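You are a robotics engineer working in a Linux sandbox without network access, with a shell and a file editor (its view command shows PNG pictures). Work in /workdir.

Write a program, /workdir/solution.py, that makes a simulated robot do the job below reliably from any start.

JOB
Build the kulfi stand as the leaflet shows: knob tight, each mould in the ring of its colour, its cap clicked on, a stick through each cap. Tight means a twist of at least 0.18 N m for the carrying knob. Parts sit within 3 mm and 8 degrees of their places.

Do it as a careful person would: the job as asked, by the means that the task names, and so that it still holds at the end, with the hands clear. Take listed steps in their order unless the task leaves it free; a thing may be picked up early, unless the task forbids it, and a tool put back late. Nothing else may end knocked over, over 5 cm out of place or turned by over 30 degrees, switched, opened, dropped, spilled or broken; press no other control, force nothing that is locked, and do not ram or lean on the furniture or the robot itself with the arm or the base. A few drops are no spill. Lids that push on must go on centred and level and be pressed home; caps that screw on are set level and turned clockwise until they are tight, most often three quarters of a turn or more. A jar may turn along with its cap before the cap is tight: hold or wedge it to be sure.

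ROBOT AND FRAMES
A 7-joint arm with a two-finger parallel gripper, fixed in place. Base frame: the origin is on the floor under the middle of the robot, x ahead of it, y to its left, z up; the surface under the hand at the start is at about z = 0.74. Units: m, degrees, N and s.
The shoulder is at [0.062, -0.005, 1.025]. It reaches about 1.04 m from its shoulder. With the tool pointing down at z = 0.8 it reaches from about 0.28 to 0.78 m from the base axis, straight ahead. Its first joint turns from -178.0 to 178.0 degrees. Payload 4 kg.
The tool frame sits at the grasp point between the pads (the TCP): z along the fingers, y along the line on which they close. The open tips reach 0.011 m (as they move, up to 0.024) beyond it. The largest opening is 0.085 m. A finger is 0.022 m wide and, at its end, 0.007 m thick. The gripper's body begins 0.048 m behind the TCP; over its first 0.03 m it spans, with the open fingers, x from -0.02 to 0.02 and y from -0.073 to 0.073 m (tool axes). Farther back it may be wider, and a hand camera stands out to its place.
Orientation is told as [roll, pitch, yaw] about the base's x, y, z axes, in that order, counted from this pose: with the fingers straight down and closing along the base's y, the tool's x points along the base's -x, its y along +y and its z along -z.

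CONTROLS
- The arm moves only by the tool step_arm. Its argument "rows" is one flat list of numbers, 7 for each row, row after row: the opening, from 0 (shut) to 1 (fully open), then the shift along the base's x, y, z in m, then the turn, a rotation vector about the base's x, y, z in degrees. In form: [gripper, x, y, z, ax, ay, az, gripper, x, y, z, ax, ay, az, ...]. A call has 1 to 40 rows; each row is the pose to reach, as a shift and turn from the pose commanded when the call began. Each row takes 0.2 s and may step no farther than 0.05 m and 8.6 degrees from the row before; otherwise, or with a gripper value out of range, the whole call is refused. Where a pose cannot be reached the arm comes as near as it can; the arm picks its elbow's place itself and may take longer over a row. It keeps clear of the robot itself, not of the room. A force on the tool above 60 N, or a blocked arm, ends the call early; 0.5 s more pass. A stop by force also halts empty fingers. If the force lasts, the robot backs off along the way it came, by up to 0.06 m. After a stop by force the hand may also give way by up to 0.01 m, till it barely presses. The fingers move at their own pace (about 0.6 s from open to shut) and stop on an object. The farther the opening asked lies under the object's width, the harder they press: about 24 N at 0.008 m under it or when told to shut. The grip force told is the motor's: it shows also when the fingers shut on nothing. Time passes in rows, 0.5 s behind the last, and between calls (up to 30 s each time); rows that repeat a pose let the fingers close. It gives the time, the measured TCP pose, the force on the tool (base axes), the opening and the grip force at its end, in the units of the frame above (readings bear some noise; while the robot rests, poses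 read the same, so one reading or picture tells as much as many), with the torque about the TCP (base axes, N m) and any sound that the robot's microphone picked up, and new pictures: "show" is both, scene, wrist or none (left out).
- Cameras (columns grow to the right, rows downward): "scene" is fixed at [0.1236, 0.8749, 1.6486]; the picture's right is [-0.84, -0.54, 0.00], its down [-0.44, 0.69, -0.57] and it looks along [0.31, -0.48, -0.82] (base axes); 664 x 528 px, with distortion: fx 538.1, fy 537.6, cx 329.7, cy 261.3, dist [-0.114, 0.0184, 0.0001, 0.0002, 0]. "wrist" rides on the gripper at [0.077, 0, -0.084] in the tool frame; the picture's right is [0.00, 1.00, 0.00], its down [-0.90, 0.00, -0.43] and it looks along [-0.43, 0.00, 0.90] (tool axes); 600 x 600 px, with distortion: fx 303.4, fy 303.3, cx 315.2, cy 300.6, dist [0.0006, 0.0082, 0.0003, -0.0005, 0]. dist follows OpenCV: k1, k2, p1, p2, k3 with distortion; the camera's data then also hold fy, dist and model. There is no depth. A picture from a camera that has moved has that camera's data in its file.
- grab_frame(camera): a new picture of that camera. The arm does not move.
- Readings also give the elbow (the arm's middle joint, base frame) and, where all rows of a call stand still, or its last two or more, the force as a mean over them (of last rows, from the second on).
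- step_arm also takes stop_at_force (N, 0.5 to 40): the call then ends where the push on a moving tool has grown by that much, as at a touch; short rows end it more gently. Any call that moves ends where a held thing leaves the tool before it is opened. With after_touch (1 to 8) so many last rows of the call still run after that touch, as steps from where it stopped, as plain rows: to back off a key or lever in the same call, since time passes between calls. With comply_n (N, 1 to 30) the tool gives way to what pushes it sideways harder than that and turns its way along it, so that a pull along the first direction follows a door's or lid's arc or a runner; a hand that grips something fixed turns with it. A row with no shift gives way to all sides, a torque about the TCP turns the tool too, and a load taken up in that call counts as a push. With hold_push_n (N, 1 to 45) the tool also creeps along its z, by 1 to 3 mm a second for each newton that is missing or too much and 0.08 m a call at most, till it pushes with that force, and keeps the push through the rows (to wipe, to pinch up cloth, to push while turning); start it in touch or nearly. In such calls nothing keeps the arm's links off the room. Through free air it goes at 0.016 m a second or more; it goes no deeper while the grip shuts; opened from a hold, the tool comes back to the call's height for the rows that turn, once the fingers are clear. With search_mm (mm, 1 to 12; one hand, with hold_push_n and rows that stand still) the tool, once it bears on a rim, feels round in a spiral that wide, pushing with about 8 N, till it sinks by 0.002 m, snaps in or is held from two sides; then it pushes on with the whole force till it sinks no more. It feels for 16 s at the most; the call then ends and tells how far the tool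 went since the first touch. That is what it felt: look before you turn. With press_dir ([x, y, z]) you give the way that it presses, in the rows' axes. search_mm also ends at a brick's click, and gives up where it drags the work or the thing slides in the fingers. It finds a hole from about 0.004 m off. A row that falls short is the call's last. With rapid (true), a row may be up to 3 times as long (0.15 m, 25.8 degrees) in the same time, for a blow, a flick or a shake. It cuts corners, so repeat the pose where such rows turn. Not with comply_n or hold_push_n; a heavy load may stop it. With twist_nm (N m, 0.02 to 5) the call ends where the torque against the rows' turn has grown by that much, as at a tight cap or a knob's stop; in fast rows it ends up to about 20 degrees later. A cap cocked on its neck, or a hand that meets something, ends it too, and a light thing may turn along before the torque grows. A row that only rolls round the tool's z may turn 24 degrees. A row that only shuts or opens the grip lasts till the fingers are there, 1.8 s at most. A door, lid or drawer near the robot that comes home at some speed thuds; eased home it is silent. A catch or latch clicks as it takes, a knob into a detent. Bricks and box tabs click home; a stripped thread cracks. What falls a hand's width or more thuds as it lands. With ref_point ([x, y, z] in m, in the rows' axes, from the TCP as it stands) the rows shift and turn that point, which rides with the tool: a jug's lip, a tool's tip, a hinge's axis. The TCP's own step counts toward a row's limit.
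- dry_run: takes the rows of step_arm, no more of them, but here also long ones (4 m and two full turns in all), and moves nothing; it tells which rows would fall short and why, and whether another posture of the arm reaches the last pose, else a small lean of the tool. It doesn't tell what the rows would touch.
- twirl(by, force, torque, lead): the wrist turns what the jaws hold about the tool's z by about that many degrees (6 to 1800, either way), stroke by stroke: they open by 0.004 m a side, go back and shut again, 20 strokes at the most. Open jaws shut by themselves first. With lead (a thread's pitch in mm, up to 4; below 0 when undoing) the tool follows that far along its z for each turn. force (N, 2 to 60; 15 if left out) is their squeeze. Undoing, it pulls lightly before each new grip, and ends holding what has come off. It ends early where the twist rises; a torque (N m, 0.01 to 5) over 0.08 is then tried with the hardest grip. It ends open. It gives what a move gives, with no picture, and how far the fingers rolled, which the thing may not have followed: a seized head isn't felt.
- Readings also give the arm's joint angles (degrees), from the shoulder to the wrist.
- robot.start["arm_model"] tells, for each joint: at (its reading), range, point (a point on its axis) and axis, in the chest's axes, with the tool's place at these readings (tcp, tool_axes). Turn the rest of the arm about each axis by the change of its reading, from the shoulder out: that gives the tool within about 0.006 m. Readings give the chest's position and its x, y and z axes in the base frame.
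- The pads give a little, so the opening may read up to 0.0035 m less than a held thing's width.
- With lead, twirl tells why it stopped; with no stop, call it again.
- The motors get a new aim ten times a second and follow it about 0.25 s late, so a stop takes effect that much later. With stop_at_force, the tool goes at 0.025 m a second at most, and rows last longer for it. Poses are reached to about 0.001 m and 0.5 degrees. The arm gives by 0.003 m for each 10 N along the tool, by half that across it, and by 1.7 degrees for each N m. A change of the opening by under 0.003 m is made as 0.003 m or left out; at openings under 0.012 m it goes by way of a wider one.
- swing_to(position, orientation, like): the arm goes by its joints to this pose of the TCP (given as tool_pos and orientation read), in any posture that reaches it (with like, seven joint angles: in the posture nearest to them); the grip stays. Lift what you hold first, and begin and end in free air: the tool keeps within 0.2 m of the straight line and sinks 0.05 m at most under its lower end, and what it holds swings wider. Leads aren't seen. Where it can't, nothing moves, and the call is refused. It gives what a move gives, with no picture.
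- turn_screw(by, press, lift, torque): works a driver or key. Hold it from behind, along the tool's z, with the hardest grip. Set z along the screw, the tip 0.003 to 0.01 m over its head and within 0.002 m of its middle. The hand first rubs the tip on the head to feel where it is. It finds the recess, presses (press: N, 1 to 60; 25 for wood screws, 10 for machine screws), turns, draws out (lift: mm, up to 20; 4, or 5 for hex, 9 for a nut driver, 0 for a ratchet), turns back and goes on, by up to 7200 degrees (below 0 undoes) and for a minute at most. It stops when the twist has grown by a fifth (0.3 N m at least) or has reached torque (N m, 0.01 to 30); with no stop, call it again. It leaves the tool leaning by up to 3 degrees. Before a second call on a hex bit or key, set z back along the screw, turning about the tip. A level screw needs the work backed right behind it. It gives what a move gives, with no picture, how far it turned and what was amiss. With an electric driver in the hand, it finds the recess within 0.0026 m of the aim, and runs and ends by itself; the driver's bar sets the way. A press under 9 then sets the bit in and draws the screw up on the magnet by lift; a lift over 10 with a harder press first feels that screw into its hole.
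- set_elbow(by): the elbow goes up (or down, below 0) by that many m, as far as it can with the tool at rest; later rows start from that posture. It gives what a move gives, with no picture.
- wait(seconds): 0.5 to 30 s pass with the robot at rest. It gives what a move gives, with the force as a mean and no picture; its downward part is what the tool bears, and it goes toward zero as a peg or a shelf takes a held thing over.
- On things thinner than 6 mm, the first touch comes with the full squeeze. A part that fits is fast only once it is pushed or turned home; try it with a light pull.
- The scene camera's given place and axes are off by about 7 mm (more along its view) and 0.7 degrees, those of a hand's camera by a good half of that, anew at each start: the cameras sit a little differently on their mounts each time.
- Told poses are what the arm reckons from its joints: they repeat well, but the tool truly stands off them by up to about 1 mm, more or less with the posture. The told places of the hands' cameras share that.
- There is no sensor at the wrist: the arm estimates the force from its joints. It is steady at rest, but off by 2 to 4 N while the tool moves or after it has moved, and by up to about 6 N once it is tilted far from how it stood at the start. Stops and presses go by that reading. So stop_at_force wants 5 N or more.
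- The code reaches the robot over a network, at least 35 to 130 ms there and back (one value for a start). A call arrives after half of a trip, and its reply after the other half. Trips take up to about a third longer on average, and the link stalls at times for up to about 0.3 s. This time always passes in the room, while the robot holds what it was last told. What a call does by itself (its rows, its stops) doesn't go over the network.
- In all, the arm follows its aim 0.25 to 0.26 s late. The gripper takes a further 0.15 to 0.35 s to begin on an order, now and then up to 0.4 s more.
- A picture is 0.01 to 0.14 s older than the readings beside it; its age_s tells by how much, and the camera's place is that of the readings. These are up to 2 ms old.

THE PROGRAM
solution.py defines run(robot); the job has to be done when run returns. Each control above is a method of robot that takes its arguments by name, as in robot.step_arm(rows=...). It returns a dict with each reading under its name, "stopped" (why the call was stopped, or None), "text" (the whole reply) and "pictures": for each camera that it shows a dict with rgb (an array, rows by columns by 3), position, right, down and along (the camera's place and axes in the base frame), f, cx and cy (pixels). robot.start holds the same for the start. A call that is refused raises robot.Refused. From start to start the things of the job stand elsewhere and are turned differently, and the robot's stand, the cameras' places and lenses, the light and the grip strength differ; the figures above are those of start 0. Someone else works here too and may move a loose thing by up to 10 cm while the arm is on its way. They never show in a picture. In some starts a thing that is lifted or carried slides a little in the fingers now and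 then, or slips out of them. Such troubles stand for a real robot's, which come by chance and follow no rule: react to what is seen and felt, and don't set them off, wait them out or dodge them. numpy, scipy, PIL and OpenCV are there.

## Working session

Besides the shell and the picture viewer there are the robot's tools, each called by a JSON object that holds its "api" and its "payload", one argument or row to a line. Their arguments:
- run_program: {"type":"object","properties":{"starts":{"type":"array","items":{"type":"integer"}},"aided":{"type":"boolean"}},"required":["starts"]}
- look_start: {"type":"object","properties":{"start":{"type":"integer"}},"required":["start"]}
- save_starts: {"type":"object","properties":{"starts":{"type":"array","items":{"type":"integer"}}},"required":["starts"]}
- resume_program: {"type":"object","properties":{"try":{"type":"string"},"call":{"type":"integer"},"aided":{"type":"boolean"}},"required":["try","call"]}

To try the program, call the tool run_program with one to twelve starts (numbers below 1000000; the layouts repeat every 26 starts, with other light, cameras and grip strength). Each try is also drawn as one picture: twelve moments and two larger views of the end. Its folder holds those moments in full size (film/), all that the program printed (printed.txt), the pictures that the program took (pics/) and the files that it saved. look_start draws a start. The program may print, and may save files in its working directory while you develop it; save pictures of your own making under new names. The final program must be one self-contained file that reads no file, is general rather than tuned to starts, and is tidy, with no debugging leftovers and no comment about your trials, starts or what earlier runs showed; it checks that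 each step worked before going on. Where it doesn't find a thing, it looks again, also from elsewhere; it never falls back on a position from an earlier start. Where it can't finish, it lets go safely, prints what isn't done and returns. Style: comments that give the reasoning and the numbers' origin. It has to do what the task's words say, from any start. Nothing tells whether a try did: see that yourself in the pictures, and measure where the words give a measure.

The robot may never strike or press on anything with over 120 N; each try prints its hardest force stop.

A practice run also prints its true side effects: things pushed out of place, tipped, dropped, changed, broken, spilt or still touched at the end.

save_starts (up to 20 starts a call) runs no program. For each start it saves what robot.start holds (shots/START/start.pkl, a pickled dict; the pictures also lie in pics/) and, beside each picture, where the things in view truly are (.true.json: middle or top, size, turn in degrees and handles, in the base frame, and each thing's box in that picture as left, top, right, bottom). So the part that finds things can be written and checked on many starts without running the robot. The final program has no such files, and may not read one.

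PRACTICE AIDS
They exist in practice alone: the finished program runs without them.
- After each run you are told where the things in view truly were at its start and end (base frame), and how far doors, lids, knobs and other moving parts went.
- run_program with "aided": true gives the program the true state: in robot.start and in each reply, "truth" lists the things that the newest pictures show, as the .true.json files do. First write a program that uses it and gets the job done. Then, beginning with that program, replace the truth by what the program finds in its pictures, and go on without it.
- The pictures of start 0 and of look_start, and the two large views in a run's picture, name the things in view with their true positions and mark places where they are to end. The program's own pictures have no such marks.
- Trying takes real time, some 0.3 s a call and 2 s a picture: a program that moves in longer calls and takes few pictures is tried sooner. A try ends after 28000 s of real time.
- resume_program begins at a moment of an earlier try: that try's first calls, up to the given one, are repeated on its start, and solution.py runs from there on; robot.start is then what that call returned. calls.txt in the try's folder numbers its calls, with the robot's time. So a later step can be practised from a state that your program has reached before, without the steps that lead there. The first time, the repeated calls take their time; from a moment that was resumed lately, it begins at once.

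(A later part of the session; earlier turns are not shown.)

```bash
cd /workdir && cat src/30_view.py src/40_shape.py src/44_hand.py src/50_fit.py
```

```text
# ---------------------------------------------------------------- pictures

class Mount:
    """Where the wrist camera sits on the tool: as told, and the correction that calibration finds."""

    def __init__(self):
        self.samples = []
        self.told = np.eye(4)
        self.correction = np.eye(4)
        self.grey = None  # the table's colour as this camera shows it

    def note(self, tool, camera):
        # The tool's angles are told to 0.1 degrees only, so the told mount is averaged.
        self.samples.append(inverse(tool) @ camera)
        mean = np.mean(self.samples, axis=0)
        self.told = pose(mean[:3, 3], Rotation.from_matrix(mean[:3, :3]).as_matrix())

    @property
    def true(self):
        return self.told @ self.correction


class View:
    """One picture with the place of its camera."""

    def __init__(self, picture, mount=None, width=None):
        self.rgb = np.ascontiguousarray(picture["rgb"])
        axes = np.array([picture["right"], picture["down"], picture["along"]]).T
        self.told = pose(picture["position"], Rotation.from_matrix(axes).as_matrix())
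        self.focal = np.array([picture["f"], picture.get("fy", picture["f"])])
        self.centre = np.array([picture["cx"], picture["cy"]])
        self.dist = np.array(picture.get("dist", np.zeros(5)), float)
        self.mount, self.width = mount, width
        self.maps = {}
        self.hidden_by = []  # what the hand held
        self.masked = []  # the same, where nothing of interest lies in front of it
        self.range = self.focal[0] * 1.9 * MM  # farther off, a pixel is too coarse for the small parts

    @property
    def camera(self):
        return self.told if self.mount is None else self.told @ self.mount.correction

    @property
    def eye(self):
        return self.camera[:3, 3]

    @property
    def tool(self):
        return self.told @ inverse(self.mount.told)

    def pixels(self, local):
        """Pixels of points in the camera's frame; NaN behind it and where the lens model folds over."""
        depth = np.where(local[..., 2] > 5 * MM, local[..., 2], np.nan)
        x, y = local[..., 0] / depth, local[..., 1] / depth
        r2 = x * x + y * y
        k1, k2, p1, p2, k3 = self.dist.tolist()
        radial = np.where(r2 < 2.5, 1 + r2 * (k1 + r2 * (k2 + r2 * k3)), np.nan)
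        return np.stack([x * radial + 2 * p1 * x * y + p2 * (r2 + 2 * x * x),
                         y * radial + 2 * p2 * x * y + p1 * (r2 + 2 * y * y)], -1) * self.focal + self.centre

    def project(self, points):
        return self.pixels(apply(inverse(self.camera), points))

    def local_rays(self, pixels):
        matrix = np.array([[self.focal[0], 0, self.centre[0]], [0, self.focal[1], self.centre[1]], [0, 0, 1]])
        flat = cv2.undistortPoints(np.asarray(pixels, float).reshape(-1, 1, 2), matrix, self.dist)[:, 0]
        return unit(np.c_[flat, np.ones(len(flat))])

    def rays(self, pixels):
        return self.local_rays(pixels) @ self.camera[:3, :3].T


def sample(image, pixels, outside=0.0):
    """The image's values at an array of pixels of any shape, between the pixels' centres."""
    flat = np.nan_to_num(pixels.reshape(-1, 2), nan=-9.0).astype(np.float32)
    count = len(flat)
    flat = np.vstack([flat, np.zeros((512 - count % 512, 2), np.float32)])  # remap wants a short-sided grid
    values = cv2.remap(image, flat.reshape(-1, 512, 2), None, cv2.INTER_LINEAR, borderValue=[outside] * 4)
    return values.reshape(len(flat), *image.shape[2:])[:count].reshape(pixels.shape[:-1] + image.shape[2:])


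def cells(image, pixels):
    """Rows and columns of the nearest pixels; the border's where they lie outside."""
    nearest = np.clip(np.nan_to_num(pixels) + 0.5, 0, np.float32(image.shape[1::-1]) - 1).astype(np.int32)
    return nearest[..., 1], nearest[..., 0]


def pick(image, pixels):
    return image[cells(image, pixels)]
# ---------------------------------------------------------------- shapes

def loop(size, height, square, at=(0, 0)):
    """Points round a circle or a square, with the outward direction at each."""
    if square:
        out = np.repeat([X, Y, -X, -Y], 7, axis=0)
        points = size * (out + np.cross(Z, out) * np.tile(np.linspace(-0.75, 0.75, 7), 4)[:, None])
    else:
        count = int(np.clip(size / (0.5 * MM), 20, 100))
        out = np.array([towards(angle) for angle in np.linspace(0, 360, count, endpoint=False)])
        points = size * out
    return points + [*at, height], out


class Solid:
    """A convex piece round the z axis, round or square. Its profile is (half width, height) in mm, upwards."""

    def __init__(self, *profile, square=False):
        self.profile = np.array(profile) * MM
        self.square = square
        steps = unit(np.diff(self.profile, axis=0))
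        self.slopes = np.vstack([[0, -1], np.c_[steps[:, 1], -steps[:, 0]], [0, 1]])  # the faces' normals
        sides = [towards(angle) for angle in np.arange(0, 360, 90 if square else 15 if profile[0][0] < 30 else 9)]
        planes = [[*(slope[0] * side + slope[1] * Z), slope @ corner]
                  for slope, corner in zip(self.slopes[1:-1], self.profile) for side in sides]
        self.planes = np.array(planes + [[0, 0, -1, -self.profile[0, 1]], [0, 0, 1, self.profile[-1, 1]]])

    def creases(self):
        """Rows of point, tangent and the normals of the two faces that meet there."""
        rows = []
        for (size, height), below, above in zip(self.profile, self.slopes, self.slopes[1:]):
            points, out = loop(size, height, self.square)
            rows += zip(points, np.cross(Z, out), below[0] * out + below[1] * Z, above[0] * out + above[1] * Z)
        if self.square:
            size, (low, high) = self.profile[:, 0].max(), self.profile[[0, -1], 1]
            for a, b in ((X, Y), (Y, -X), (-X, -Y), (-Y, X)):
                rows += [(size * (a + b) + z * Z, Z, a, b) for z in np.arange(low + 2 * MM, high - MM, 2 * MM)]
        return rows

    def flanks(self, eye):
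        """Where the sight from eye grazes the round sides: arrays of point, tangent and normal."""
        found = []
        for low, high, slope in zip(self.profile, self.profile[1:], self.slopes[1:]):
            count = min(int(norm(high - low) / (2 * MM)), 25)
            cosine = (slope @ low - slope[1] * eye[2]) / (slope[0] * np.hypot(eye[0], eye[1]) + 1e-12)
            if self.square or count == 0 or abs(cosine) >= 1:
                continue
            line = low + (high - low) * (np.arange(count)[:, None] + 0.5) / count
            for side in (-1, 1):
                plane = np.array([towards(heading(eye) + side * np.degrees(np.arccos(cosine))), Z])
                rows = np.empty((count, 3, 3))
                rows[:, 0], rows[:, 1], rows[:, 2] = line @ plane, unit(high - low) @ plane, slope @ plane
                found.append(rows)
        return found

    def crossing(self, eye, points, grow=0.0):
        """Where each ray from eye (0) through a point (1) enters the piece; infinity where it misses."""
        speed = (points - eye) @ self.planes[:, :3].T
        times = (self.planes[:, 3] + grow - self.planes[:, :3] @ eye) / np.where(speed == 0, 1e-12, speed)
        enter = np.where(speed < 0, times, 0).max(1)
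        return np.where(enter < np.where(speed >= 0, times, np.inf).min(1), enter, np.inf)

    def distance(self, points):
        """From the surface, below zero inside. Off a corner it is too small, which is the safe side."""
        wide = np.abs(points[..., :2]).max(-1) if self.square else np.hypot(points[..., 0], points[..., 1])
        corners = np.vstack([self.profile[:1], self.profile])
        return (np.stack([wide, points[..., 2]], -1) @ self.slopes.T - (self.slopes * corners).sum(1)).max(-1)

    def surface(self):
        spacing = 4 * MM
        outline = np.vstack([[0, self.profile[0, 1]], self.profile, [0, self.profile[-1, 1]]])
        points = []
        for a, b in zip(outline, outline[1:]):
            for size, height in np.linspace(a, b, int(norm(b - a) / spacing) + 1, endpoint=False):
                angles = np.linspace(0, 2 * np.pi, 8 * int(0.8 * size / spacing + 1), endpoint=False)
                out = np.c_[np.cos(angles), np.sin(angles)]
                if self.square:
                    out /= np.abs(out).max(1, keepdims=True)
                points.append(np.c_[size * out, np.full(len(out), height)])
        return np.vstack(points)


def mark(size, height, facing=1, square=False, at=(0, 0)):
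    """A hole's lip or a printed line on a face that looks up (1) or down (-1), in mm, as rows like creases."""
    points, out = loop(size * MM, height * MM, square, np.array(at) * MM)
    return [(point, cross(Z, way), facing * Z, facing * Z) for point, way in zip(points, out)]


class Shape:
    """A part's form. Its origin is the middle of its underside, and z is up in the finished stand."""

    def __init__(self, solids, marks=()):
        self.solids = solids
        self.creases = np.array([row for solid in solids for row in solid.creases()] + sum(marks, []))
        bend = (self.creases[:, 2] * self.creases[:, 3]).sum(1)
        self.plain = (bend < 0.5) | (bend > 1 - 1e-9)  # sharp corners and marks show without being outline
        centred = np.abs((self.creases[:, 0] * self.creases[:, 1]).sum(1)) < 1e-9
        self.round = ndimage.binary_opening(centred, np.ones(5))  # those that look the same at any spin
        self.keyed = not self.round.all()
        self.height = max(solid.profile[-1, 1] for solid in solids)
        self.radius = max(solid.profile[:, 0].max() for solid in solids)
        self.middle = self.height / 2 * Z
        self.bound = np.hypot(self.radius, self.height / 2)
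        self.surface = np.vstack([solid.surface for solid in solids])

    def distance(self, points):
        return np.min([solid.distance(points) for solid in self.solids], axis=0)

    def crossing(self, eye, points, grow=0.0):
        return np.min([solid.crossing(eye, points, grow) for solid in self.solids], axis=0)

    def edges(self, eye, round_only=False):
        """The edges seen from eye: points, and directions across them (outwards at an outline)."""
        point, tangent, first, second = self.creases.transpose(1, 0, 2)
        front = ((eye - point) * first).sum(1) > 0, ((eye - point) * second).sum(1) > 0
        shown = (front[0] != front[1]) | (front[0] & self.plain)
        if round_only:
            shown &= self.round
        rows = np.concatenate([np.stack([point, tangent, first + second], 1)[shown]]
                              + [flank for solid in self.solids for flank in solid.flanks(eye)])
        rows = rows[self.crossing(eye, rows[:, 0], -0.4 * MM) > 1]
        points = rows[:, 0]
        across = unit(np.cross(rows[:, 1], points - eye))
        across *= np.where((across * rows[:, 2]).sum(1) < 0, -1, 1)[:, None]
        return points, across
# ---------------------------------------------------------------- the hand

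FAR = 20 * MM  # room that is ample


def link_end(width):
    """A finger swings on a 57.5 mm link; this is the link's run along the tool's y and z."""
    out = width / 2 - 5.65 * MM
    return np.array([out, np.sqrt((57.5 * MM) ** 2 - out ** 2)])


def fingertip(width):
    """How far the tips reach beyond the TCP: 11 mm when open, 24 mm when nearly shut."""
    return link_end(width)[1] - 33 * MM


class Hand:
    """The gripper at one opening, with camera and wrist, as boxes with rounded edges in the tool's frame."""

    def __init__(self, width):
        self.boxes = []
        half, tip = width / 2 / MM, fingertip(width) / MM
        pivot = np.array([13.2, -77.5])
        knuckle = pivot + link_end(width) / MM
        swing = heading(link_end(width)) - heading(link_end(0.0853))
        crank = [30.6, -83.5] + 31.7 * towards(swing - 6.8)[:2]
        for a, b, half_x, half_y in (((half + 3.6, tip - 37.5), (half + 3.6, tip), 11, 3.6),  # pad
                                     ((half + 9, tip - 38), (half + 5.5, tip - 5), 8, 4.5),  # its back
                                     ((half + 9, tip - 36), (half + 30, tip - 52), 13.5, 8),  # finger joint
                                     (pivot, knuckle + 6 * unit(knuckle - pivot), 19.5, 6.5),  # inner link
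                                     (crank + [0, -6], (half + 25.5, tip - 51), 13.5, 7)):  # outer link
            for side in (1, -1):
                self.add_bar([0, side * a[0], a[1]], [0, side * b[0], b[1]], half_x, half_y, rounding=3)
        self.fingers = len(self.boxes)
        self.add_bar([0, 0, -48], [0, 0, -70], 16, 22, rounding=3)  # palm
        self.add_bar([0, 0, -66], [0, 0, -90], 31, 40, rounding=5)  # its shoulders
        self.add_bar([0, 0, -66], [0, 0, -180], 38, 43, rounding=25)  # gripper's body
        self.add_bar([0, 0, -120], [0, 0, -360], 47, 47, rounding=45)  # wrist
        self.add_bar([77, 0, -83], [91, 0, -112], 18, 18, rounding=4)  # camera, with room for its mount's error
        self.add_bar([30, 0, -122], [85, 0, -100], 9, 12)  # its bracket
        self.add_bar([30, 0, -157], [82, 0, -157], 24, 50, rounding=12)  # housing above the camera
        self.add_bar([-30, 0, -127], [-63, 0, -127], 22, 20)  # plug opposite
        signs = np.array(list(itertools.product((-1, 1), repeat=3)))
        self.corners = np.array([apply(frame, signs * (half - 0.3 * rounding)) for frame, half, rounding in self.boxes])

    def add_bar(self, a, b, half_x, half_y, rounding=0):
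        a, b = np.array(a) * MM, np.array(b) * MM
        along = unit(b - a)
        x = X if a[0] == b[0] else cross(Y, along)
        frame = pose((a + b) / 2, np.array([x, cross(along, x), along]).T)
        self.boxes.append((frame, np.array([half_x * MM, half_y * MM, norm(b - a) / 2]), rounding * MM))

    def distances(self, points):
        """For each box, its distance from the nearest of the points: below zero if one is inside, FAR at most."""
        result = np.full(len(self.boxes), FAR)
        points = points[within(points, self.corners.reshape(-1, 3), FAR)]
        for index, (frame, half, rounding) in enumerate(self.boxes if len(points) else ()):
            near = points[within(points, self.corners[index], FAR + 0.3 * rounding)]
            if len(near):
                over = np.abs((near - frame[:3, 3]) @ frame[:3, :3]) - (half - rounding)
                result[index] = (norm(np.maximum(over, 0)) + np.minimum(over.max(1), 0)).min() - rounding
        return np.minimum(result, FAR)


def within(points, corners, margin):
    return ((points > corners.min(0) - margin) & (points < corners.max(0) + margin)).all(1)


@functools.lru_cache(64)
def hand_at(width):
    return Hand(width)
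# ---------------------------------------------------------------- fitting shapes to pictures

CHANCE = 0.25  # share of a shape's edges that clutter meets by chance


class Match:
    """Edge points of a thing at a pose, each paired with the picture's best edge within reach pixels across it."""

    def __init__(self, view, frame, local, across, reach):
        self.view, self.local, self.pixels = view, local, view.project(apply(frame, local))
        self.scale = view.focal[0] / norm(frame[:3, 3] - view.eye)
        along = unit(np.cross(across, local - apply(inverse(frame), view.eye)))
        tangents = unit(view.project(apply(frame, local + 1e-4 * along)) - self.pixels)
        self.normals = tangents[:, ::-1] * [1, -1]
        outwards = view.project(apply(frame, local + 1e-4 * across)) - self.pixels
        self.normals *= np.sign((outwards * self.normals).sum(1))[:, None]

        steps = np.arange(-reach - 1, reach + 1.1, 0.5)
        spots = (self.pixels[:, None, None] + steps[None, :, None, None] * self.normals[:, None, None]
                 + np.array([-1.2, 0, 1.2])[None, None, :, None] * tangents[:, None, None])
        profile = sample(smooth(view), spots).mean(2)
        slope = norm(profile[:, :-2] - profile[:, 2:])
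        before, peak, after = slope[:, :-2], slope[:, 1:-1], slope[:, 2:]
        merit = np.sqrt(peak) * np.exp(-(steps[2:-2] / reach) ** 2) * (peak >= before) * (peak > after)
        best = np.arange(len(local)), merit.argmax(1)
        bend = np.minimum(before - 2 * peak + after, -1e-6)
        self.offsets = steps[2:-2][best[1]] + np.clip(0.25 * (before - after) / bend, -0.5, 0.5)[best]
        # Grain makes slopes of about 3 grey levels a pixel; from 10 on an edge counts fully.
        self.weights = np.clip((peak[best] - 3) / 7, 0, 1) * (merit[best] > 0)

    @classmethod
    def of_part(cls, part, view, reach, blockers=()):
        local, across = part.shape.edges(apply(inverse(part.pose), view.eye))
        seen = in_sight(view, apply(part.pose, local), blockers)
        match = cls(view, part.pose, local[seen], across[seen], reach)
        match.share = seen.mean()
        return match

    def misses(self, frame):
        """In pixels, were the part at that pose."""
        moved = self.view.project(apply(frame, self.local)) - self.pixels
        return np.nan_to_num((moved * self.normals).sum(1) - self.offsets)

    def trust(self, frame, reach):
        """Weights for the misses: edges are good to 0.3 px, but a view counts as 25 separate edges at most."""
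        weights = self.weights / (1 + (self.misses(frame) / (0.35 * reach)) ** 2) ** 2
        return np.sqrt(weights / max(1, weights.sum() / 25)) / 0.3

    def support(self, slack=0.8):
        """How well each edge is met. From close by, the shapes' own errors of some 0.3 mm add to the slack."""
        return self.weights * np.exp(-0.5 * self.offsets ** 2 / (slack ** 2 + (0.3 * MM * self.scale) ** 2))

    def hits(self, frames, slack):
        """For many poses at once: about how many of the edges would be met within slack pixels."""
        some = slice(None, None, len(self.local) // 120 + 1)
        points = self.local[some] @ frames[:, :3, :3].swapaxes(1, 2) + frames[:, None, :3, 3]
        ways = np.round(np.nan_to_num(heading(self.normals[some].T)) * EDGE_WAYS / 180).astype(int) % EDGE_WAYS
        off = edge_gaps(self.view)[(ways, *cells(self.view.rgb, self.view.project(points)))] / 4
        return np.maximum(1 - (off / slack) ** 2, 0).sum(1) * some.step


def cast_about(merit):
    """The six values of best merit, up to about 2.5 off: random guesses, ever closer round the best so far."""
    rng, best = np.random.default_rng(0), np.zeros((10, 6))
    for size, slack in ((1.1, 5), (0.45, 3.5), (0.2, 2.5), (0.1, 2)):
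        guesses = np.vstack([best, np.repeat(best, 70, axis=0) + rng.normal(0, size, (700, 6))])
        best = guesses[np.argsort(-merit(guesses, slack) * np.exp(-0.01 * norm(guesses) ** 2))[:10]]
    return best[0]


def gauss_newton(misses, weights, values, rounds=2):
    """Reweighted least squares on values that are scaled to be about 1 off at most."""
    for _ in range(rounds):
        here, scale = misses(values), weights(values)
        slopes = np.array([misses(values + 1e-3 * step) - here for step in np.eye(len(values))]) * scale / 1e-3
        values = values - np.linalg.solve(slopes @ slopes.T + np.eye(len(values)), slopes @ (here * scale) + values)
    return values


class Fit:
    """Moves a part, with any riders that are fixed to it, until the edges lie on those of the views.

    spread: how far off it may be, in mm along and degrees about the axes (the base's, if none are given).
    With wide, the nearest edges need not be the right ones, and the whole spread is searched first.
    """

    def __init__(self, part, views, spread, blockers=(), axes=None, pivot=None, riders=(), wide=False):
        anchor = pose(part.middle if pivot is None else pivot, axes)
        spread, values = np.array(spread, float), np.zeros(7)
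        group = [part, *riders]

        def motion(x):
            return anchor @ small_pose(x[:6] * spread) @ inverse(anchor)

        def match(reach):
            moved = [one.at(motion(values) @ one.pose) for one in group]
            return [(one, Match.of_part(now, view, reach, [*blockers, *(other for other in moved if other is not now)]))
                    for one, now in zip(group, moved) for view in views]

        def misses(x):  # the last value lets all outlines grow a little, as blur and bloom make them
            move = motion(x)
            return np.concatenate([found.misses(move @ one.pose) + 0.2 * x[6] for one, found in pairs])

        def merit(guesses, slack):
            motions = np.array([motion(guess) for guess in guesses])
            return sum(found.hits(motions @ one.pose, slack) for one, found in pairs)

        if wide:
            pairs = match(2)
            values[:6] = cast_about(merit)
        for reach in (3, 2, 1.5):
            pairs = match(reach)
            values = gauss_newton(
                misses, lambda x: np.concatenate([found.trust(motion(x) @ one.pose, reach) for one, found in pairs]),
                values)
        self.motion, self.change = motion(values), values[:6] * spread
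        self.pose = self.motion @ part.pose
        self.part = part.at(self.pose)
        pairs = match(2)
        support = np.concatenate([found.support() for _, found in pairs])
        self.seen = sum(found.share for _, found in pairs)  # in whole views of one part
        self.support = support.sum() / (len(support) + 3)


def track(part, views, usual, unusual, blockers=(), **how):
    """The fit within the usual spread, unless one within the unusual spread is clearly better."""
    near, far = Fit(part, views, usual, blockers, **how), Fit(part, views, unusual, blockers, wide=True, **how)
    near.other, far.other = far, near
    return far if far.support > near.support + 0.07 else near
```

```bash
cd /workdir && cat src/70_plan.py src/80_look.py; cat ed.py lg.sh
```

```text
# ---------------------------------------------------------------- choosing grasps and ways

# Where the pads may bear, in mm: from and to what height, how far to the side of the axis, the width there,
# and the height that they have to stay above to clear the part itself and its neighbours in the stand.
Zone = collections.namedtuple("Zone", "low high side width limit")
ZONES = {DISH: [Zone(5, 18, 12, 28, 5.6)], PLATE: [Zone(5, 18.8, 3, 25.6, 6.3)], SPACER: [Zone(1, 42, 3, 17.6, 14)],
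         KNOB: [Zone(17, 29, 3, 33, -40)],
         MOULD: [Zone(44, 71, 3, 41, 54), Zone(44, 71, 3, 41, 60), Zone(44, 53, 3, 41, 0)],
         CAP: [Zone(1, 11, 3, 47.6, -40), Zone(12, 19, 3, 14.2, 12.8)],
         STICK: [Zone(85, 124, 2, 5.4, limit) for limit in (96, 109)]}
SLANTS = sorted({sign * slant for sign in (1, -1) for slant in (0, 4, 8, 12, 16, *np.arange(22.5, 181, 7.5))})
LEAST_ROOM = 1 * MM
AWKWARD = 6.0  # the cost of a move from which on a new grip is worth its while; an easy one costs 1 to 3
HOVER = 8 * MM  # how far above its first gate a part is lined up
REST_RISE = 30 * MM  # how far a part comes straight down on to the table
LET_GO = 8 * MM  # how much wider than a part the fingers open to leave it

# tool is the tool's pose in the part's frame; start and goal are the part's poses.
Move = collections.namedtuple("Move", "cost tool width opening start goal", defaults=[None] * 5)
NO_MOVE = Move(np.inf)


@functools.cache
def pad_places(zone, slant):
    """For a tool slanted against the part's axis: places of the TCP in the part's xz plane, the length of the
    pads' bearing (mm) at each, and the pad's points from the TCP."""
    across, back = (values.ravel() for values in np.meshgrid(np.arange(-10.5, 11), np.arange(0.0, 37)))
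    inside = np.hypot(np.maximum(np.abs(across) - 7.5, 0), np.maximum(3 - back, 0)) <= 3.2  # rounded corners
    across, back, tip = across[inside], back[inside], fingertip(zone.width * MM) / MM
    axes = tool_axes(0, slant)
    pad = np.c_[across, 0 * across, tip - back] @ axes.T
    worth = (1 - 0.4 * (across / 11) ** 2) * np.exp(-((back - 10) / 25) ** 2)  # best a little behind the tip
    places = np.array([(side, 0, height) for side in np.arange(-12, 13)
                       for height in np.arange(zone.low - 12, zone.high + 12, 0.5)]) - tip * axes[:, 2]
    places = places[places[:, 2] + pad[:, 2].min() >= zone.limit]
    side, height = (places[:, None, axis] + pad[:, axis] for axis in (0, 2))
    bearing = np.clip(np.minimum(height - zone.low, zone.high - height), 0, 1) * np.maximum(1 - np.abs(side) / zone.side, 0)
    return places * MM, bearing @ worth / zone.side, pad * MM


def grasps(part):
    """Ways to hold the part where it lies; the pads close across its axis, on a line that is about level.

    For each (zone, slant, pad place, spin): the poses that the part may count as having, with their costs.
    """
    found = collections.defaultdict(list)
    floor = max(apply(part.pose, part.shape.surface)[:, 2].min(), TABLE_Z - MM)
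    spins = range(0, 360, 90 if part.shape is DISH else 15)
    for start, zone, spin, slant in itertools.product(same_poses(part), ZONES[part.shape], spins, SLANTS):
        frame = start @ pose(axes=turn(Z, spin))
        up = frame[2, :3]
        if abs(up[1]) > 0.45 or up @ tool_axes(0, slant)[:, 2] > -0.45:
            continue
        places, bearing, pad = pad_places(zone, slant)
        lowest = frame[2, 3] + places @ up + (pad @ up).min() - abs(up[1]) * (zone.width / 2 + 10) * MM
        # As deep as the floor allows, and less deep, for where something low is in the way.
        for usable in (bearing * (lowest > floor + lift * MM) for lift in (1.3, 4, 11.3, 30)):
            if usable.max(initial=0) > 3:
                starts = found[zone, slant, usable.argmax(), spin * part.shape.keyed]
                if not starts or starts[-1][1] is not frame and starts[-1][1] is not start:
                    starts.append((8 / usable.max() + abs(slant) / 45 + 2 * abs(up[1]), start if part.shape.keyed else frame))
    return found


def same_poses(part):
    """A round part's pose with its y axis level. If its ends are alike, any that is not below may be its top."""
    if part.shape.keyed:
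        return [part.pose]
    axes = [part.pose[:3, 2]]
    if part.shape in (STICK, SPACER):
        axes = [axis for axis in (axes[0], -axes[0]) if axis[2] > -0.5]
    sides = [unit(cross(Z, axis)) if abs(axis[2]) < 0.999 else unit(cross(axis, X)) for axis in axes]
    return [pose(part.middle - part.shape.height / 2 * axis, np.array([cross(side, axis), side, axis]).T)
            for axis, side in zip(axes, sides)]


def cost_of(option):
    return option[0]


def cheapest(options, surcharge, limit):
    """Of sorted (cost, pose) options, the one that costs least with its surcharge, which is slow to work out."""
    best = np.inf, None
    for cost, frame in options:
        if cost >= min(limit, best[0]):
            break
        best = min(best, (cost + surcharge(frame), frame), key=cost_of)
    return best


class Planner:
    def __init__(self, scene, kin):
        self.scene, self.kin = scene, kin

    def strain(self, tool, rise, leeway=0):
        """What it costs the arm to work at a pose and that far straight above it; infinite if it cannot."""
        lean = angle_between(tool[:3, 2], -Z)
        margin = -99 if lean > 63 + leeway else min(self.kin.margin(tool), self.kin.margin(shifted(tool, rise * Z)))
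        if margin < -leeway:
            return np.inf
        return max(12 - margin, 0) / 25 + (self.kin.joints(tool)[6] / 160) ** 4 + lean / 150

    @staticmethod
    def crowding(room, tool, widths, rise, leeway=0):
        """What it costs that things are near the hand there, and on its way straight down."""
        least = min(room.of_hand(tool, width) for width in widths) + leeway
        for height in np.arange(15 * MM, rise, 15 * MM):
            if least >= LEAST_ROOM:
                least = min(least, room.of_hand(shifted(tool, height * Z), max(widths)) + leeway)
        return np.inf if least < LEAST_ROOM else 6 * MM / least - 6 * MM / FAR

    def best_move(self, part, goals, rise, suits=lambda zone, slant: True):
        """The cheapest way to take the part to one of the goals, which are (cost, pose), coming down by rise."""
        at_start, at_goal = Room(self.scene, [part], part), Room(self.scene, [part])
        options, best = [], NO_MOVE
        for (zone, slant, place, spin), starts in grasps(part).items():
            tool = pose(axes=turn(Z, spin)) @ pose(pad_places(zone, slant)[0][place], tool_axes(0, slant))
            picks = sorted(((cost + self.strain(start @ tool, 45 * MM), start) for cost, start in starts), key=cost_of)
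            if suits(zone, slant) and np.isfinite(picks[0][0]):
                places = sorted(((cost + self.strain(goal @ tool, rise), goal) for cost, goal in goals), key=cost_of)
                options.append((picks[0][0] + places[0][0], tool, zone.width * MM, picks, places))

        def picking(start):
            return min((self.crowding(at_start, start @ tool, (width + 2 * MM, opening), 60 * MM) + cost, opening)
                       for cost, opening in ((0, width + 14 * MM), (0.4, width + 6 * MM)))

        def placing(goal):
            return self.crowding(at_goal, goal @ tool, (width, width + LET_GO), rise)

        for least, tool, width, picks, places in sorted(options, key=cost_of):
            if least < best.cost:
                place_cost, goal = cheapest(places, placing, best.cost - picks[0][0])
                pick_cost, start = cheapest(picks, lambda start: picking(start)[0], min(best.cost, 99) - place_cost)
                if pick_cost + place_cost < best.cost:
                    best = Move(pick_cost + place_cost, tool, width, picking(start)[1], start, goal)
        return best

    def best_goal(self, held, width, goals, rise):
        """The cheapest of the goals for a part as it is held, or None."""
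        room, tool = Room(self.scene), inverse(held.pose)
        places = sorted(((cost + self.strain(goal @ tool, rise, 3), goal) for cost, goal in goals), key=cost_of)
        return cheapest(places, lambda goal: self.crowding(room, goal @ tool, (width, width + LET_GO), rise, MM), 99)[1]

    def seats(self, part):
        seats = [(0, seat_of(part) @ pose(axes=turn(Z, spin))) for spin in range(0, 360, 90 if part.shape.keyed else 10)]
        if part.shape is PLATE:  # as the leaflet shows it: the blue and green rings at the back
            seats = [(1.5 * (seat[:3, 0] @ self.scene.area.frame[:3, 0] < 0.707), seat) for _, seat in seats]
        return seats

    def rests(self, part):
        """Places on free table, for a new grip. What is laid down points to the side, so that both its ends can be reached."""
        ground, shape = self.scene.ground, part.shape
        free = ground.bare & ~ground.under(self.scene.others(part))
        space = (ndimage.distance_transform_edt(np.pad(free, 1))[1:-1, 1:-1] * CELL - shape.bound).ravel()
        spots = ground.grid.reshape(-1, 3)
        merit = (np.minimum(space, 0.10) - 0.4 * np.abs(norm(spots[:, :2] - self.kin.shoulder[:2]) - 0.52)
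                 - 0.06 * norm(spots - part.middle) - (space < 20 * MM))
        ways, rests = [(0, 0, range(0, 180, 20))], []
        if part.tilt > 60 and not shape.keyed:  # a mould lies on its taper
            ways.append((4, 77.6 if shape is MOULD else 90, (-120, -105, -90, -75, 75, 90, 105, 120)))
        for cost, tilt, spins in ways:
            axes = turn(Y, tilt)
            lie = pose(np.r_[-(axes @ shape.middle)[:2], -(shape.surface @ axes[2]).min()], axes)
            rests += [(cost + 10 * (merit.max() - merit[index]),
                       pose(spots[index], turn(Z, self.kin.azimuth(spots[index]) + spin)) @ lie @ pose(axes=turn(Z, roll)))
                      for index in strongest(spots, merit, 4, 0.1) for spin in spins for roll in (0, 180)]
        return rests

    def to_seat(self, part):
        def suits(zone, slant):  # the knob is turned, and a cap is pressed home by its top, in the grip that sets it on
            return abs(slant) < 25 and zone.low > 10 if part.shape in (KNOB, CAP) else True

        return self.best_move(part, self.seats(part), part.gates[0] + HOVER, suits)

    def next_move(self, part):
        """The move to the part's seat or, if there is no good one, to a rest; and whether it is the former."""
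        direct = self.to_seat(part)
        if direct.cost > AWKWARD and part.shape is not STICK:
            move = self.best_move(part, self.rests(part), REST_RISE)
            onward = self.to_seat(part.at(move.goal)).cost if move.cost < np.inf and move.goal[2, 2] > 0.9 else 0
            if max(move.cost, onward) < direct.cost - 1:
                return move, False
        return direct, True

    def route(self, start, end, room_at):
        """Up, round and down again, no higher than it takes to pass everything with room to spare."""
        def column(tool, height):
            rises = np.linspace(0, height - tool[2, 3], int((height - tool[2, 3]) / 0.02) + 2)[1:]
            return [tool] + [self.kin.drawn_in(shifted(tool, rise * Z)) for rise in rises]

        def passes(poses, need, leaving=False):
            return all(self.kin.margin(tool) > least_margin and room_at(tool, leaving) >= need for tool in poses)

        least_margin = min(-6, self.kin.margin(start) - 3, self.kin.margin(end) - 3)
        tight = [min(room - 1.5 * MM, LEAST_ROOM) for room in (room_at(start, True), room_at(end))]
        for need, detour in ((18 * MM, False), (18 * MM, True), (8 * MM, False)):
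            for height in np.arange(max(start[2, 3], end[2, 3]), max(start[2, 3], end[2, 3], 1.05) + 0.05, 0.015):
                up, down = column(start, height), column(end, height)
                stops = [up[-1], down[-1]]
                if detour:  # in front of the boards, fingers down
                    stops[1:1] = [self.kin.from_polar([self.kin.azimuth(tool[:3, 3]), 0.45, height, 0, 0, 0, 0])
                                  for tool in stops]
                across = [tool for a, b in zip(stops, stops[1:]) for tool in self.kin.arc(a, b)]
                if passes(across[::3], need) and passes(up[-1:] + across, need) and passes(across[:5], need, True) \
                        and passes(up[1:], tight[0], True) and passes(down[1:], tight[1]):
                    return up, across + down[::-1]  # the corner's pose comes twice, or the arm's lag would cut it
        raise Setback("there is no free way for the hand")
# ---------------------------------------------------------------- going about and looking

# Viewpoints 0.3 m above the work area: the camera's place (x, y), what it looks at (x, y) and the hand's roll.
# The rolls differ so that calibration can tell the mount's error from the parts' places.
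TOUR = (((-0.12, -0.46), (0.05, -0.42), -60), ((-0.12, -0.26), (0.05, -0.22), 60), ((-0.12, -0.06), (0.05, -0.04), -70),
        ((-0.12, 0.14), (0.05, 0.12), 75), ((-0.14, 0.36), (0.0, 0.32), -60), ((0.08, 0.33), (-0.02, 0.33), 0),
        ((0.08, 0.1), (0.01, 0.1), -60), ((0.08, -0.1), (0.01, -0.12), 60), ((0.08, -0.28), (0.01, -0.29), 0),
        ((0.08, -0.46), (0.01, -0.44), -40))
OUTER_TOUR = (*(((0.1, y), (0.25, y), 0) for y in (-0.25, -0.4, -0.55)), ((0.0, -0.6), (0.0, -0.62), 0),
              *(((-0.22, y), (-0.28, y), 0) for y in (-0.6, -0.4, -0.2, 0.0, 0.2, 0.4, 0.55)),
              ((-0.05, 0.55), (0.05, 0.55), 0), ((0.02, 0.42), (0.15, 0.5), 0))
CIRCLE = tuple((eye, (0, 0), 0) for eye in ((-0.11, -0.1), (0.02, -0.05), (0.02, 0.05), (-0.11, 0.1)))


class Scout:
    """Takes the hand from place to place past all that is known, and keeps the scene up to date."""

    def __init__(self, robot):
        self.arm, self.mount, self.scene = Arm(robot), Mount(), Scene()
        self.kin = self.arm.kin
        self.planner = Planner(self.scene, self.kin)
        self.held = None  # the part in the fingers, with its pose in the tool's frame
        self.view = View(robot.start["pictures"]["wrist"], self.mount, self.arm.width)
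        self.mount.note(self.arm.tool, self.view.told)

    def look(self):
        self.arm.stay(show="wrist")  # one row at rest outlasts the picture's age
        self.view = View(self.arm.reply["pictures"]["wrist"], self.mount, round(self.arm.width, 3))
        self.mount.note(self.arm.tool, self.view.told)
        return self.view

    def carried(self, tool):
        return [] if self.held is None else [self.held.at(tool @ self.held.pose)]

    def travel(self, target, opening=None):
        """Goes to a pose; any new opening is made once the hand has come up."""
        room, width = Room(self.scene), round(self.arm.width, 3)

        def room_at(tool, leaving=False):
            return min([room.of_hand(tool, width if leaving else opening or width)]
                       + [room.of_part(part.shape, part.pose) for part in self.carried(tool)])

        up, onward = self.planner.route(self.arm.tool, target, room_at)
        if gap(self.arm.tool, up[-1])[0] < 2 * MM or self.arm.through(up):
            self.arm.opening = opening or self.arm.opening
            self.arm.through(onward)
        distance, angle = gap(self.arm.tool, target)
        if distance > 8 * MM or angle > 4:
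            raise Setback(f"the arm stopped short ({self.arm.reply['stopped']})")

    def viewpoint(self, eye, target, roll):
        """The tool's pose for a picture of target from as near to eye, and as nearly so rolled, as the arm can."""
        clear_middle = unit([-0.17 if self.held is None else 0.15, 0, 1])  # of what the hand leaves of the picture
        azimuth = self.kin.azimuth(eye)
        for out, share in sorted(itertools.product(np.arange(-0.45, 0.3, 0.01), (1, 0.8, 0.6, 0.3, 0)),
                                 key=lambda choice: abs(choice[0]) - 0.1 * choice[1]):
            place, axes = eye + out * towards(azimuth), tool_axes(azimuth + share * roll)
            axes = shortest_turn(axes @ clear_middle, unit(target - place)) @ axes
            tool = pose(place - axes @ self.mount.true[:3, 3], axes)
            if self.kin.margin(tool) > 2 and abs(self.kin.joints(tool)[4]) < 80:
                return tool
        return None

    def tour(self, frame, stops):
        views, room = [], Room(self.scene)
        height, opening = (0.3, Arm.FULL_OPENING) if self.held is None else (0.33 + self.held.shape.height, None)
        for eye, target, roll in stops:
            tool = self.viewpoint(apply(frame, [*eye, height]), apply(frame, [*target, 0]), roll)
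            if tool is not None and room.of_hand(tool, Arm.FULL_OPENING) >= FAR:
                self.travel(tool, opening)
                views.append(self.look())
                self.view.masked = self.carried(self.view.tool)
        return views

    def find_area(self):
        """Takes up the arm's working posture and finds the boards, by looking round if the fixed camera misses one."""
        self.arm.swing(self.kin.from_polar([self.kin.azimuth(self.arm.tool[:3, 3]), 0.48, 1.03, 0, 0, 0, 0]))
        area = work_area([View(self.arm.robot.start["pictures"]["scene"])], self.kin)
        if area is None or not 0.3 < area.half[1] < 0.45:  # together the boards span 0.75 m
            views = self.tour(pose([*self.kin.shoulder[:2], TABLE_Z + 0.1]),
                              [(0.5 * towards(way)[:2], 0.58 * towards(way)[:2], 0) for way in range(-120, 121, 24)])
            self.mount.grey = table_grey(views)
            area = work_area(views, self.kin)
        if area is None:
            raise Setback("the boards with the parts were not found")
        self.scene.area = area

    def survey(self):
        """The first look at everything, which also calibrates the camera."""
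        scene = self.scene
        views = self.tour(scene.area.frame, TOUR)
        calibrate_by_hand(views)
        self.mount.grey = table_grey(views)
        scene.area = work_area(views, self.kin) or scene.area
        large = [part for part in scene.parts if part.shape in (STAND, DISH, PLATE, MOULD)]
        scene.locate(large, views, scene.area.grown(0.2))
        calibrate_by_parts(views, scene.others())
        scene.locate([part for part in scene.parts if part.pose is None or part in large], views, scene.area.grown(0.2))
        scene.map_ground(views)
        self.search()

    def search(self):
        """Looks all over the table for the parts that are lost, and checks the others."""
        scene, views = self.scene, []
        for stops in (TOUR, OUTER_TOUR):
            if scene.lost:
                views += self.tour(scene.area.frame, stops)
                scene.update(views, scene.area.grown(0.3))
                scene.map_ground(views)

    def circle(self, place):
        """Views of a place on the table from four sides, and the region that they cover."""
        frame = pose([*place[:2], TABLE_Z], turn(Z, self.kin.azimuth(place)))
        return self.tour(frame, CIRCLE), Region(frame, (0.16, 0.16))

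    def look_around(self):
        """Looks for the lost parts near where they were, and farther if need be."""
        for part, place in list(self.scene.lost.items()):
            if part in self.scene.lost and place is not None:
                log('around', part.name)
                self.scene.update(*self.circle(place))
        self.search()
def sub(f,a,b):
    f='/workdir/src/'+[n for n in __import__('os').listdir('/workdir/src') if n.startswith(str(f))][0] if isinstance(f,int) else f
    s=open(f).read(); assert s.count(a)==1,(f,s.count(a),a); open(f,'w').write(s.replace(a,b))
def between(f,a,b,new):
    f='/workdir/src/'+[n for n in __import__('os').listdir('/workdir/src') if n.startswith(str(f))][0] if isinstance(f,int) else f
    s=open(f).read(); i=s.index(a); j=s.index(b,i+1) if b else len(s); open(f,'w').write(s[:i]+new+s[j:])
#!/bin/bash
# lg.sh start from-pattern lines
d=$(ls -d /workdir/runs/*_start$1 | tail -1); grep -v " find \|call [0-9]* stopped in row [0-9]*: FORCE$" $d/log.txt | sed 's/  */ /g' | grep -m1 -A${3:-40} -- "$2" | cut -c1-${4:-150}
```

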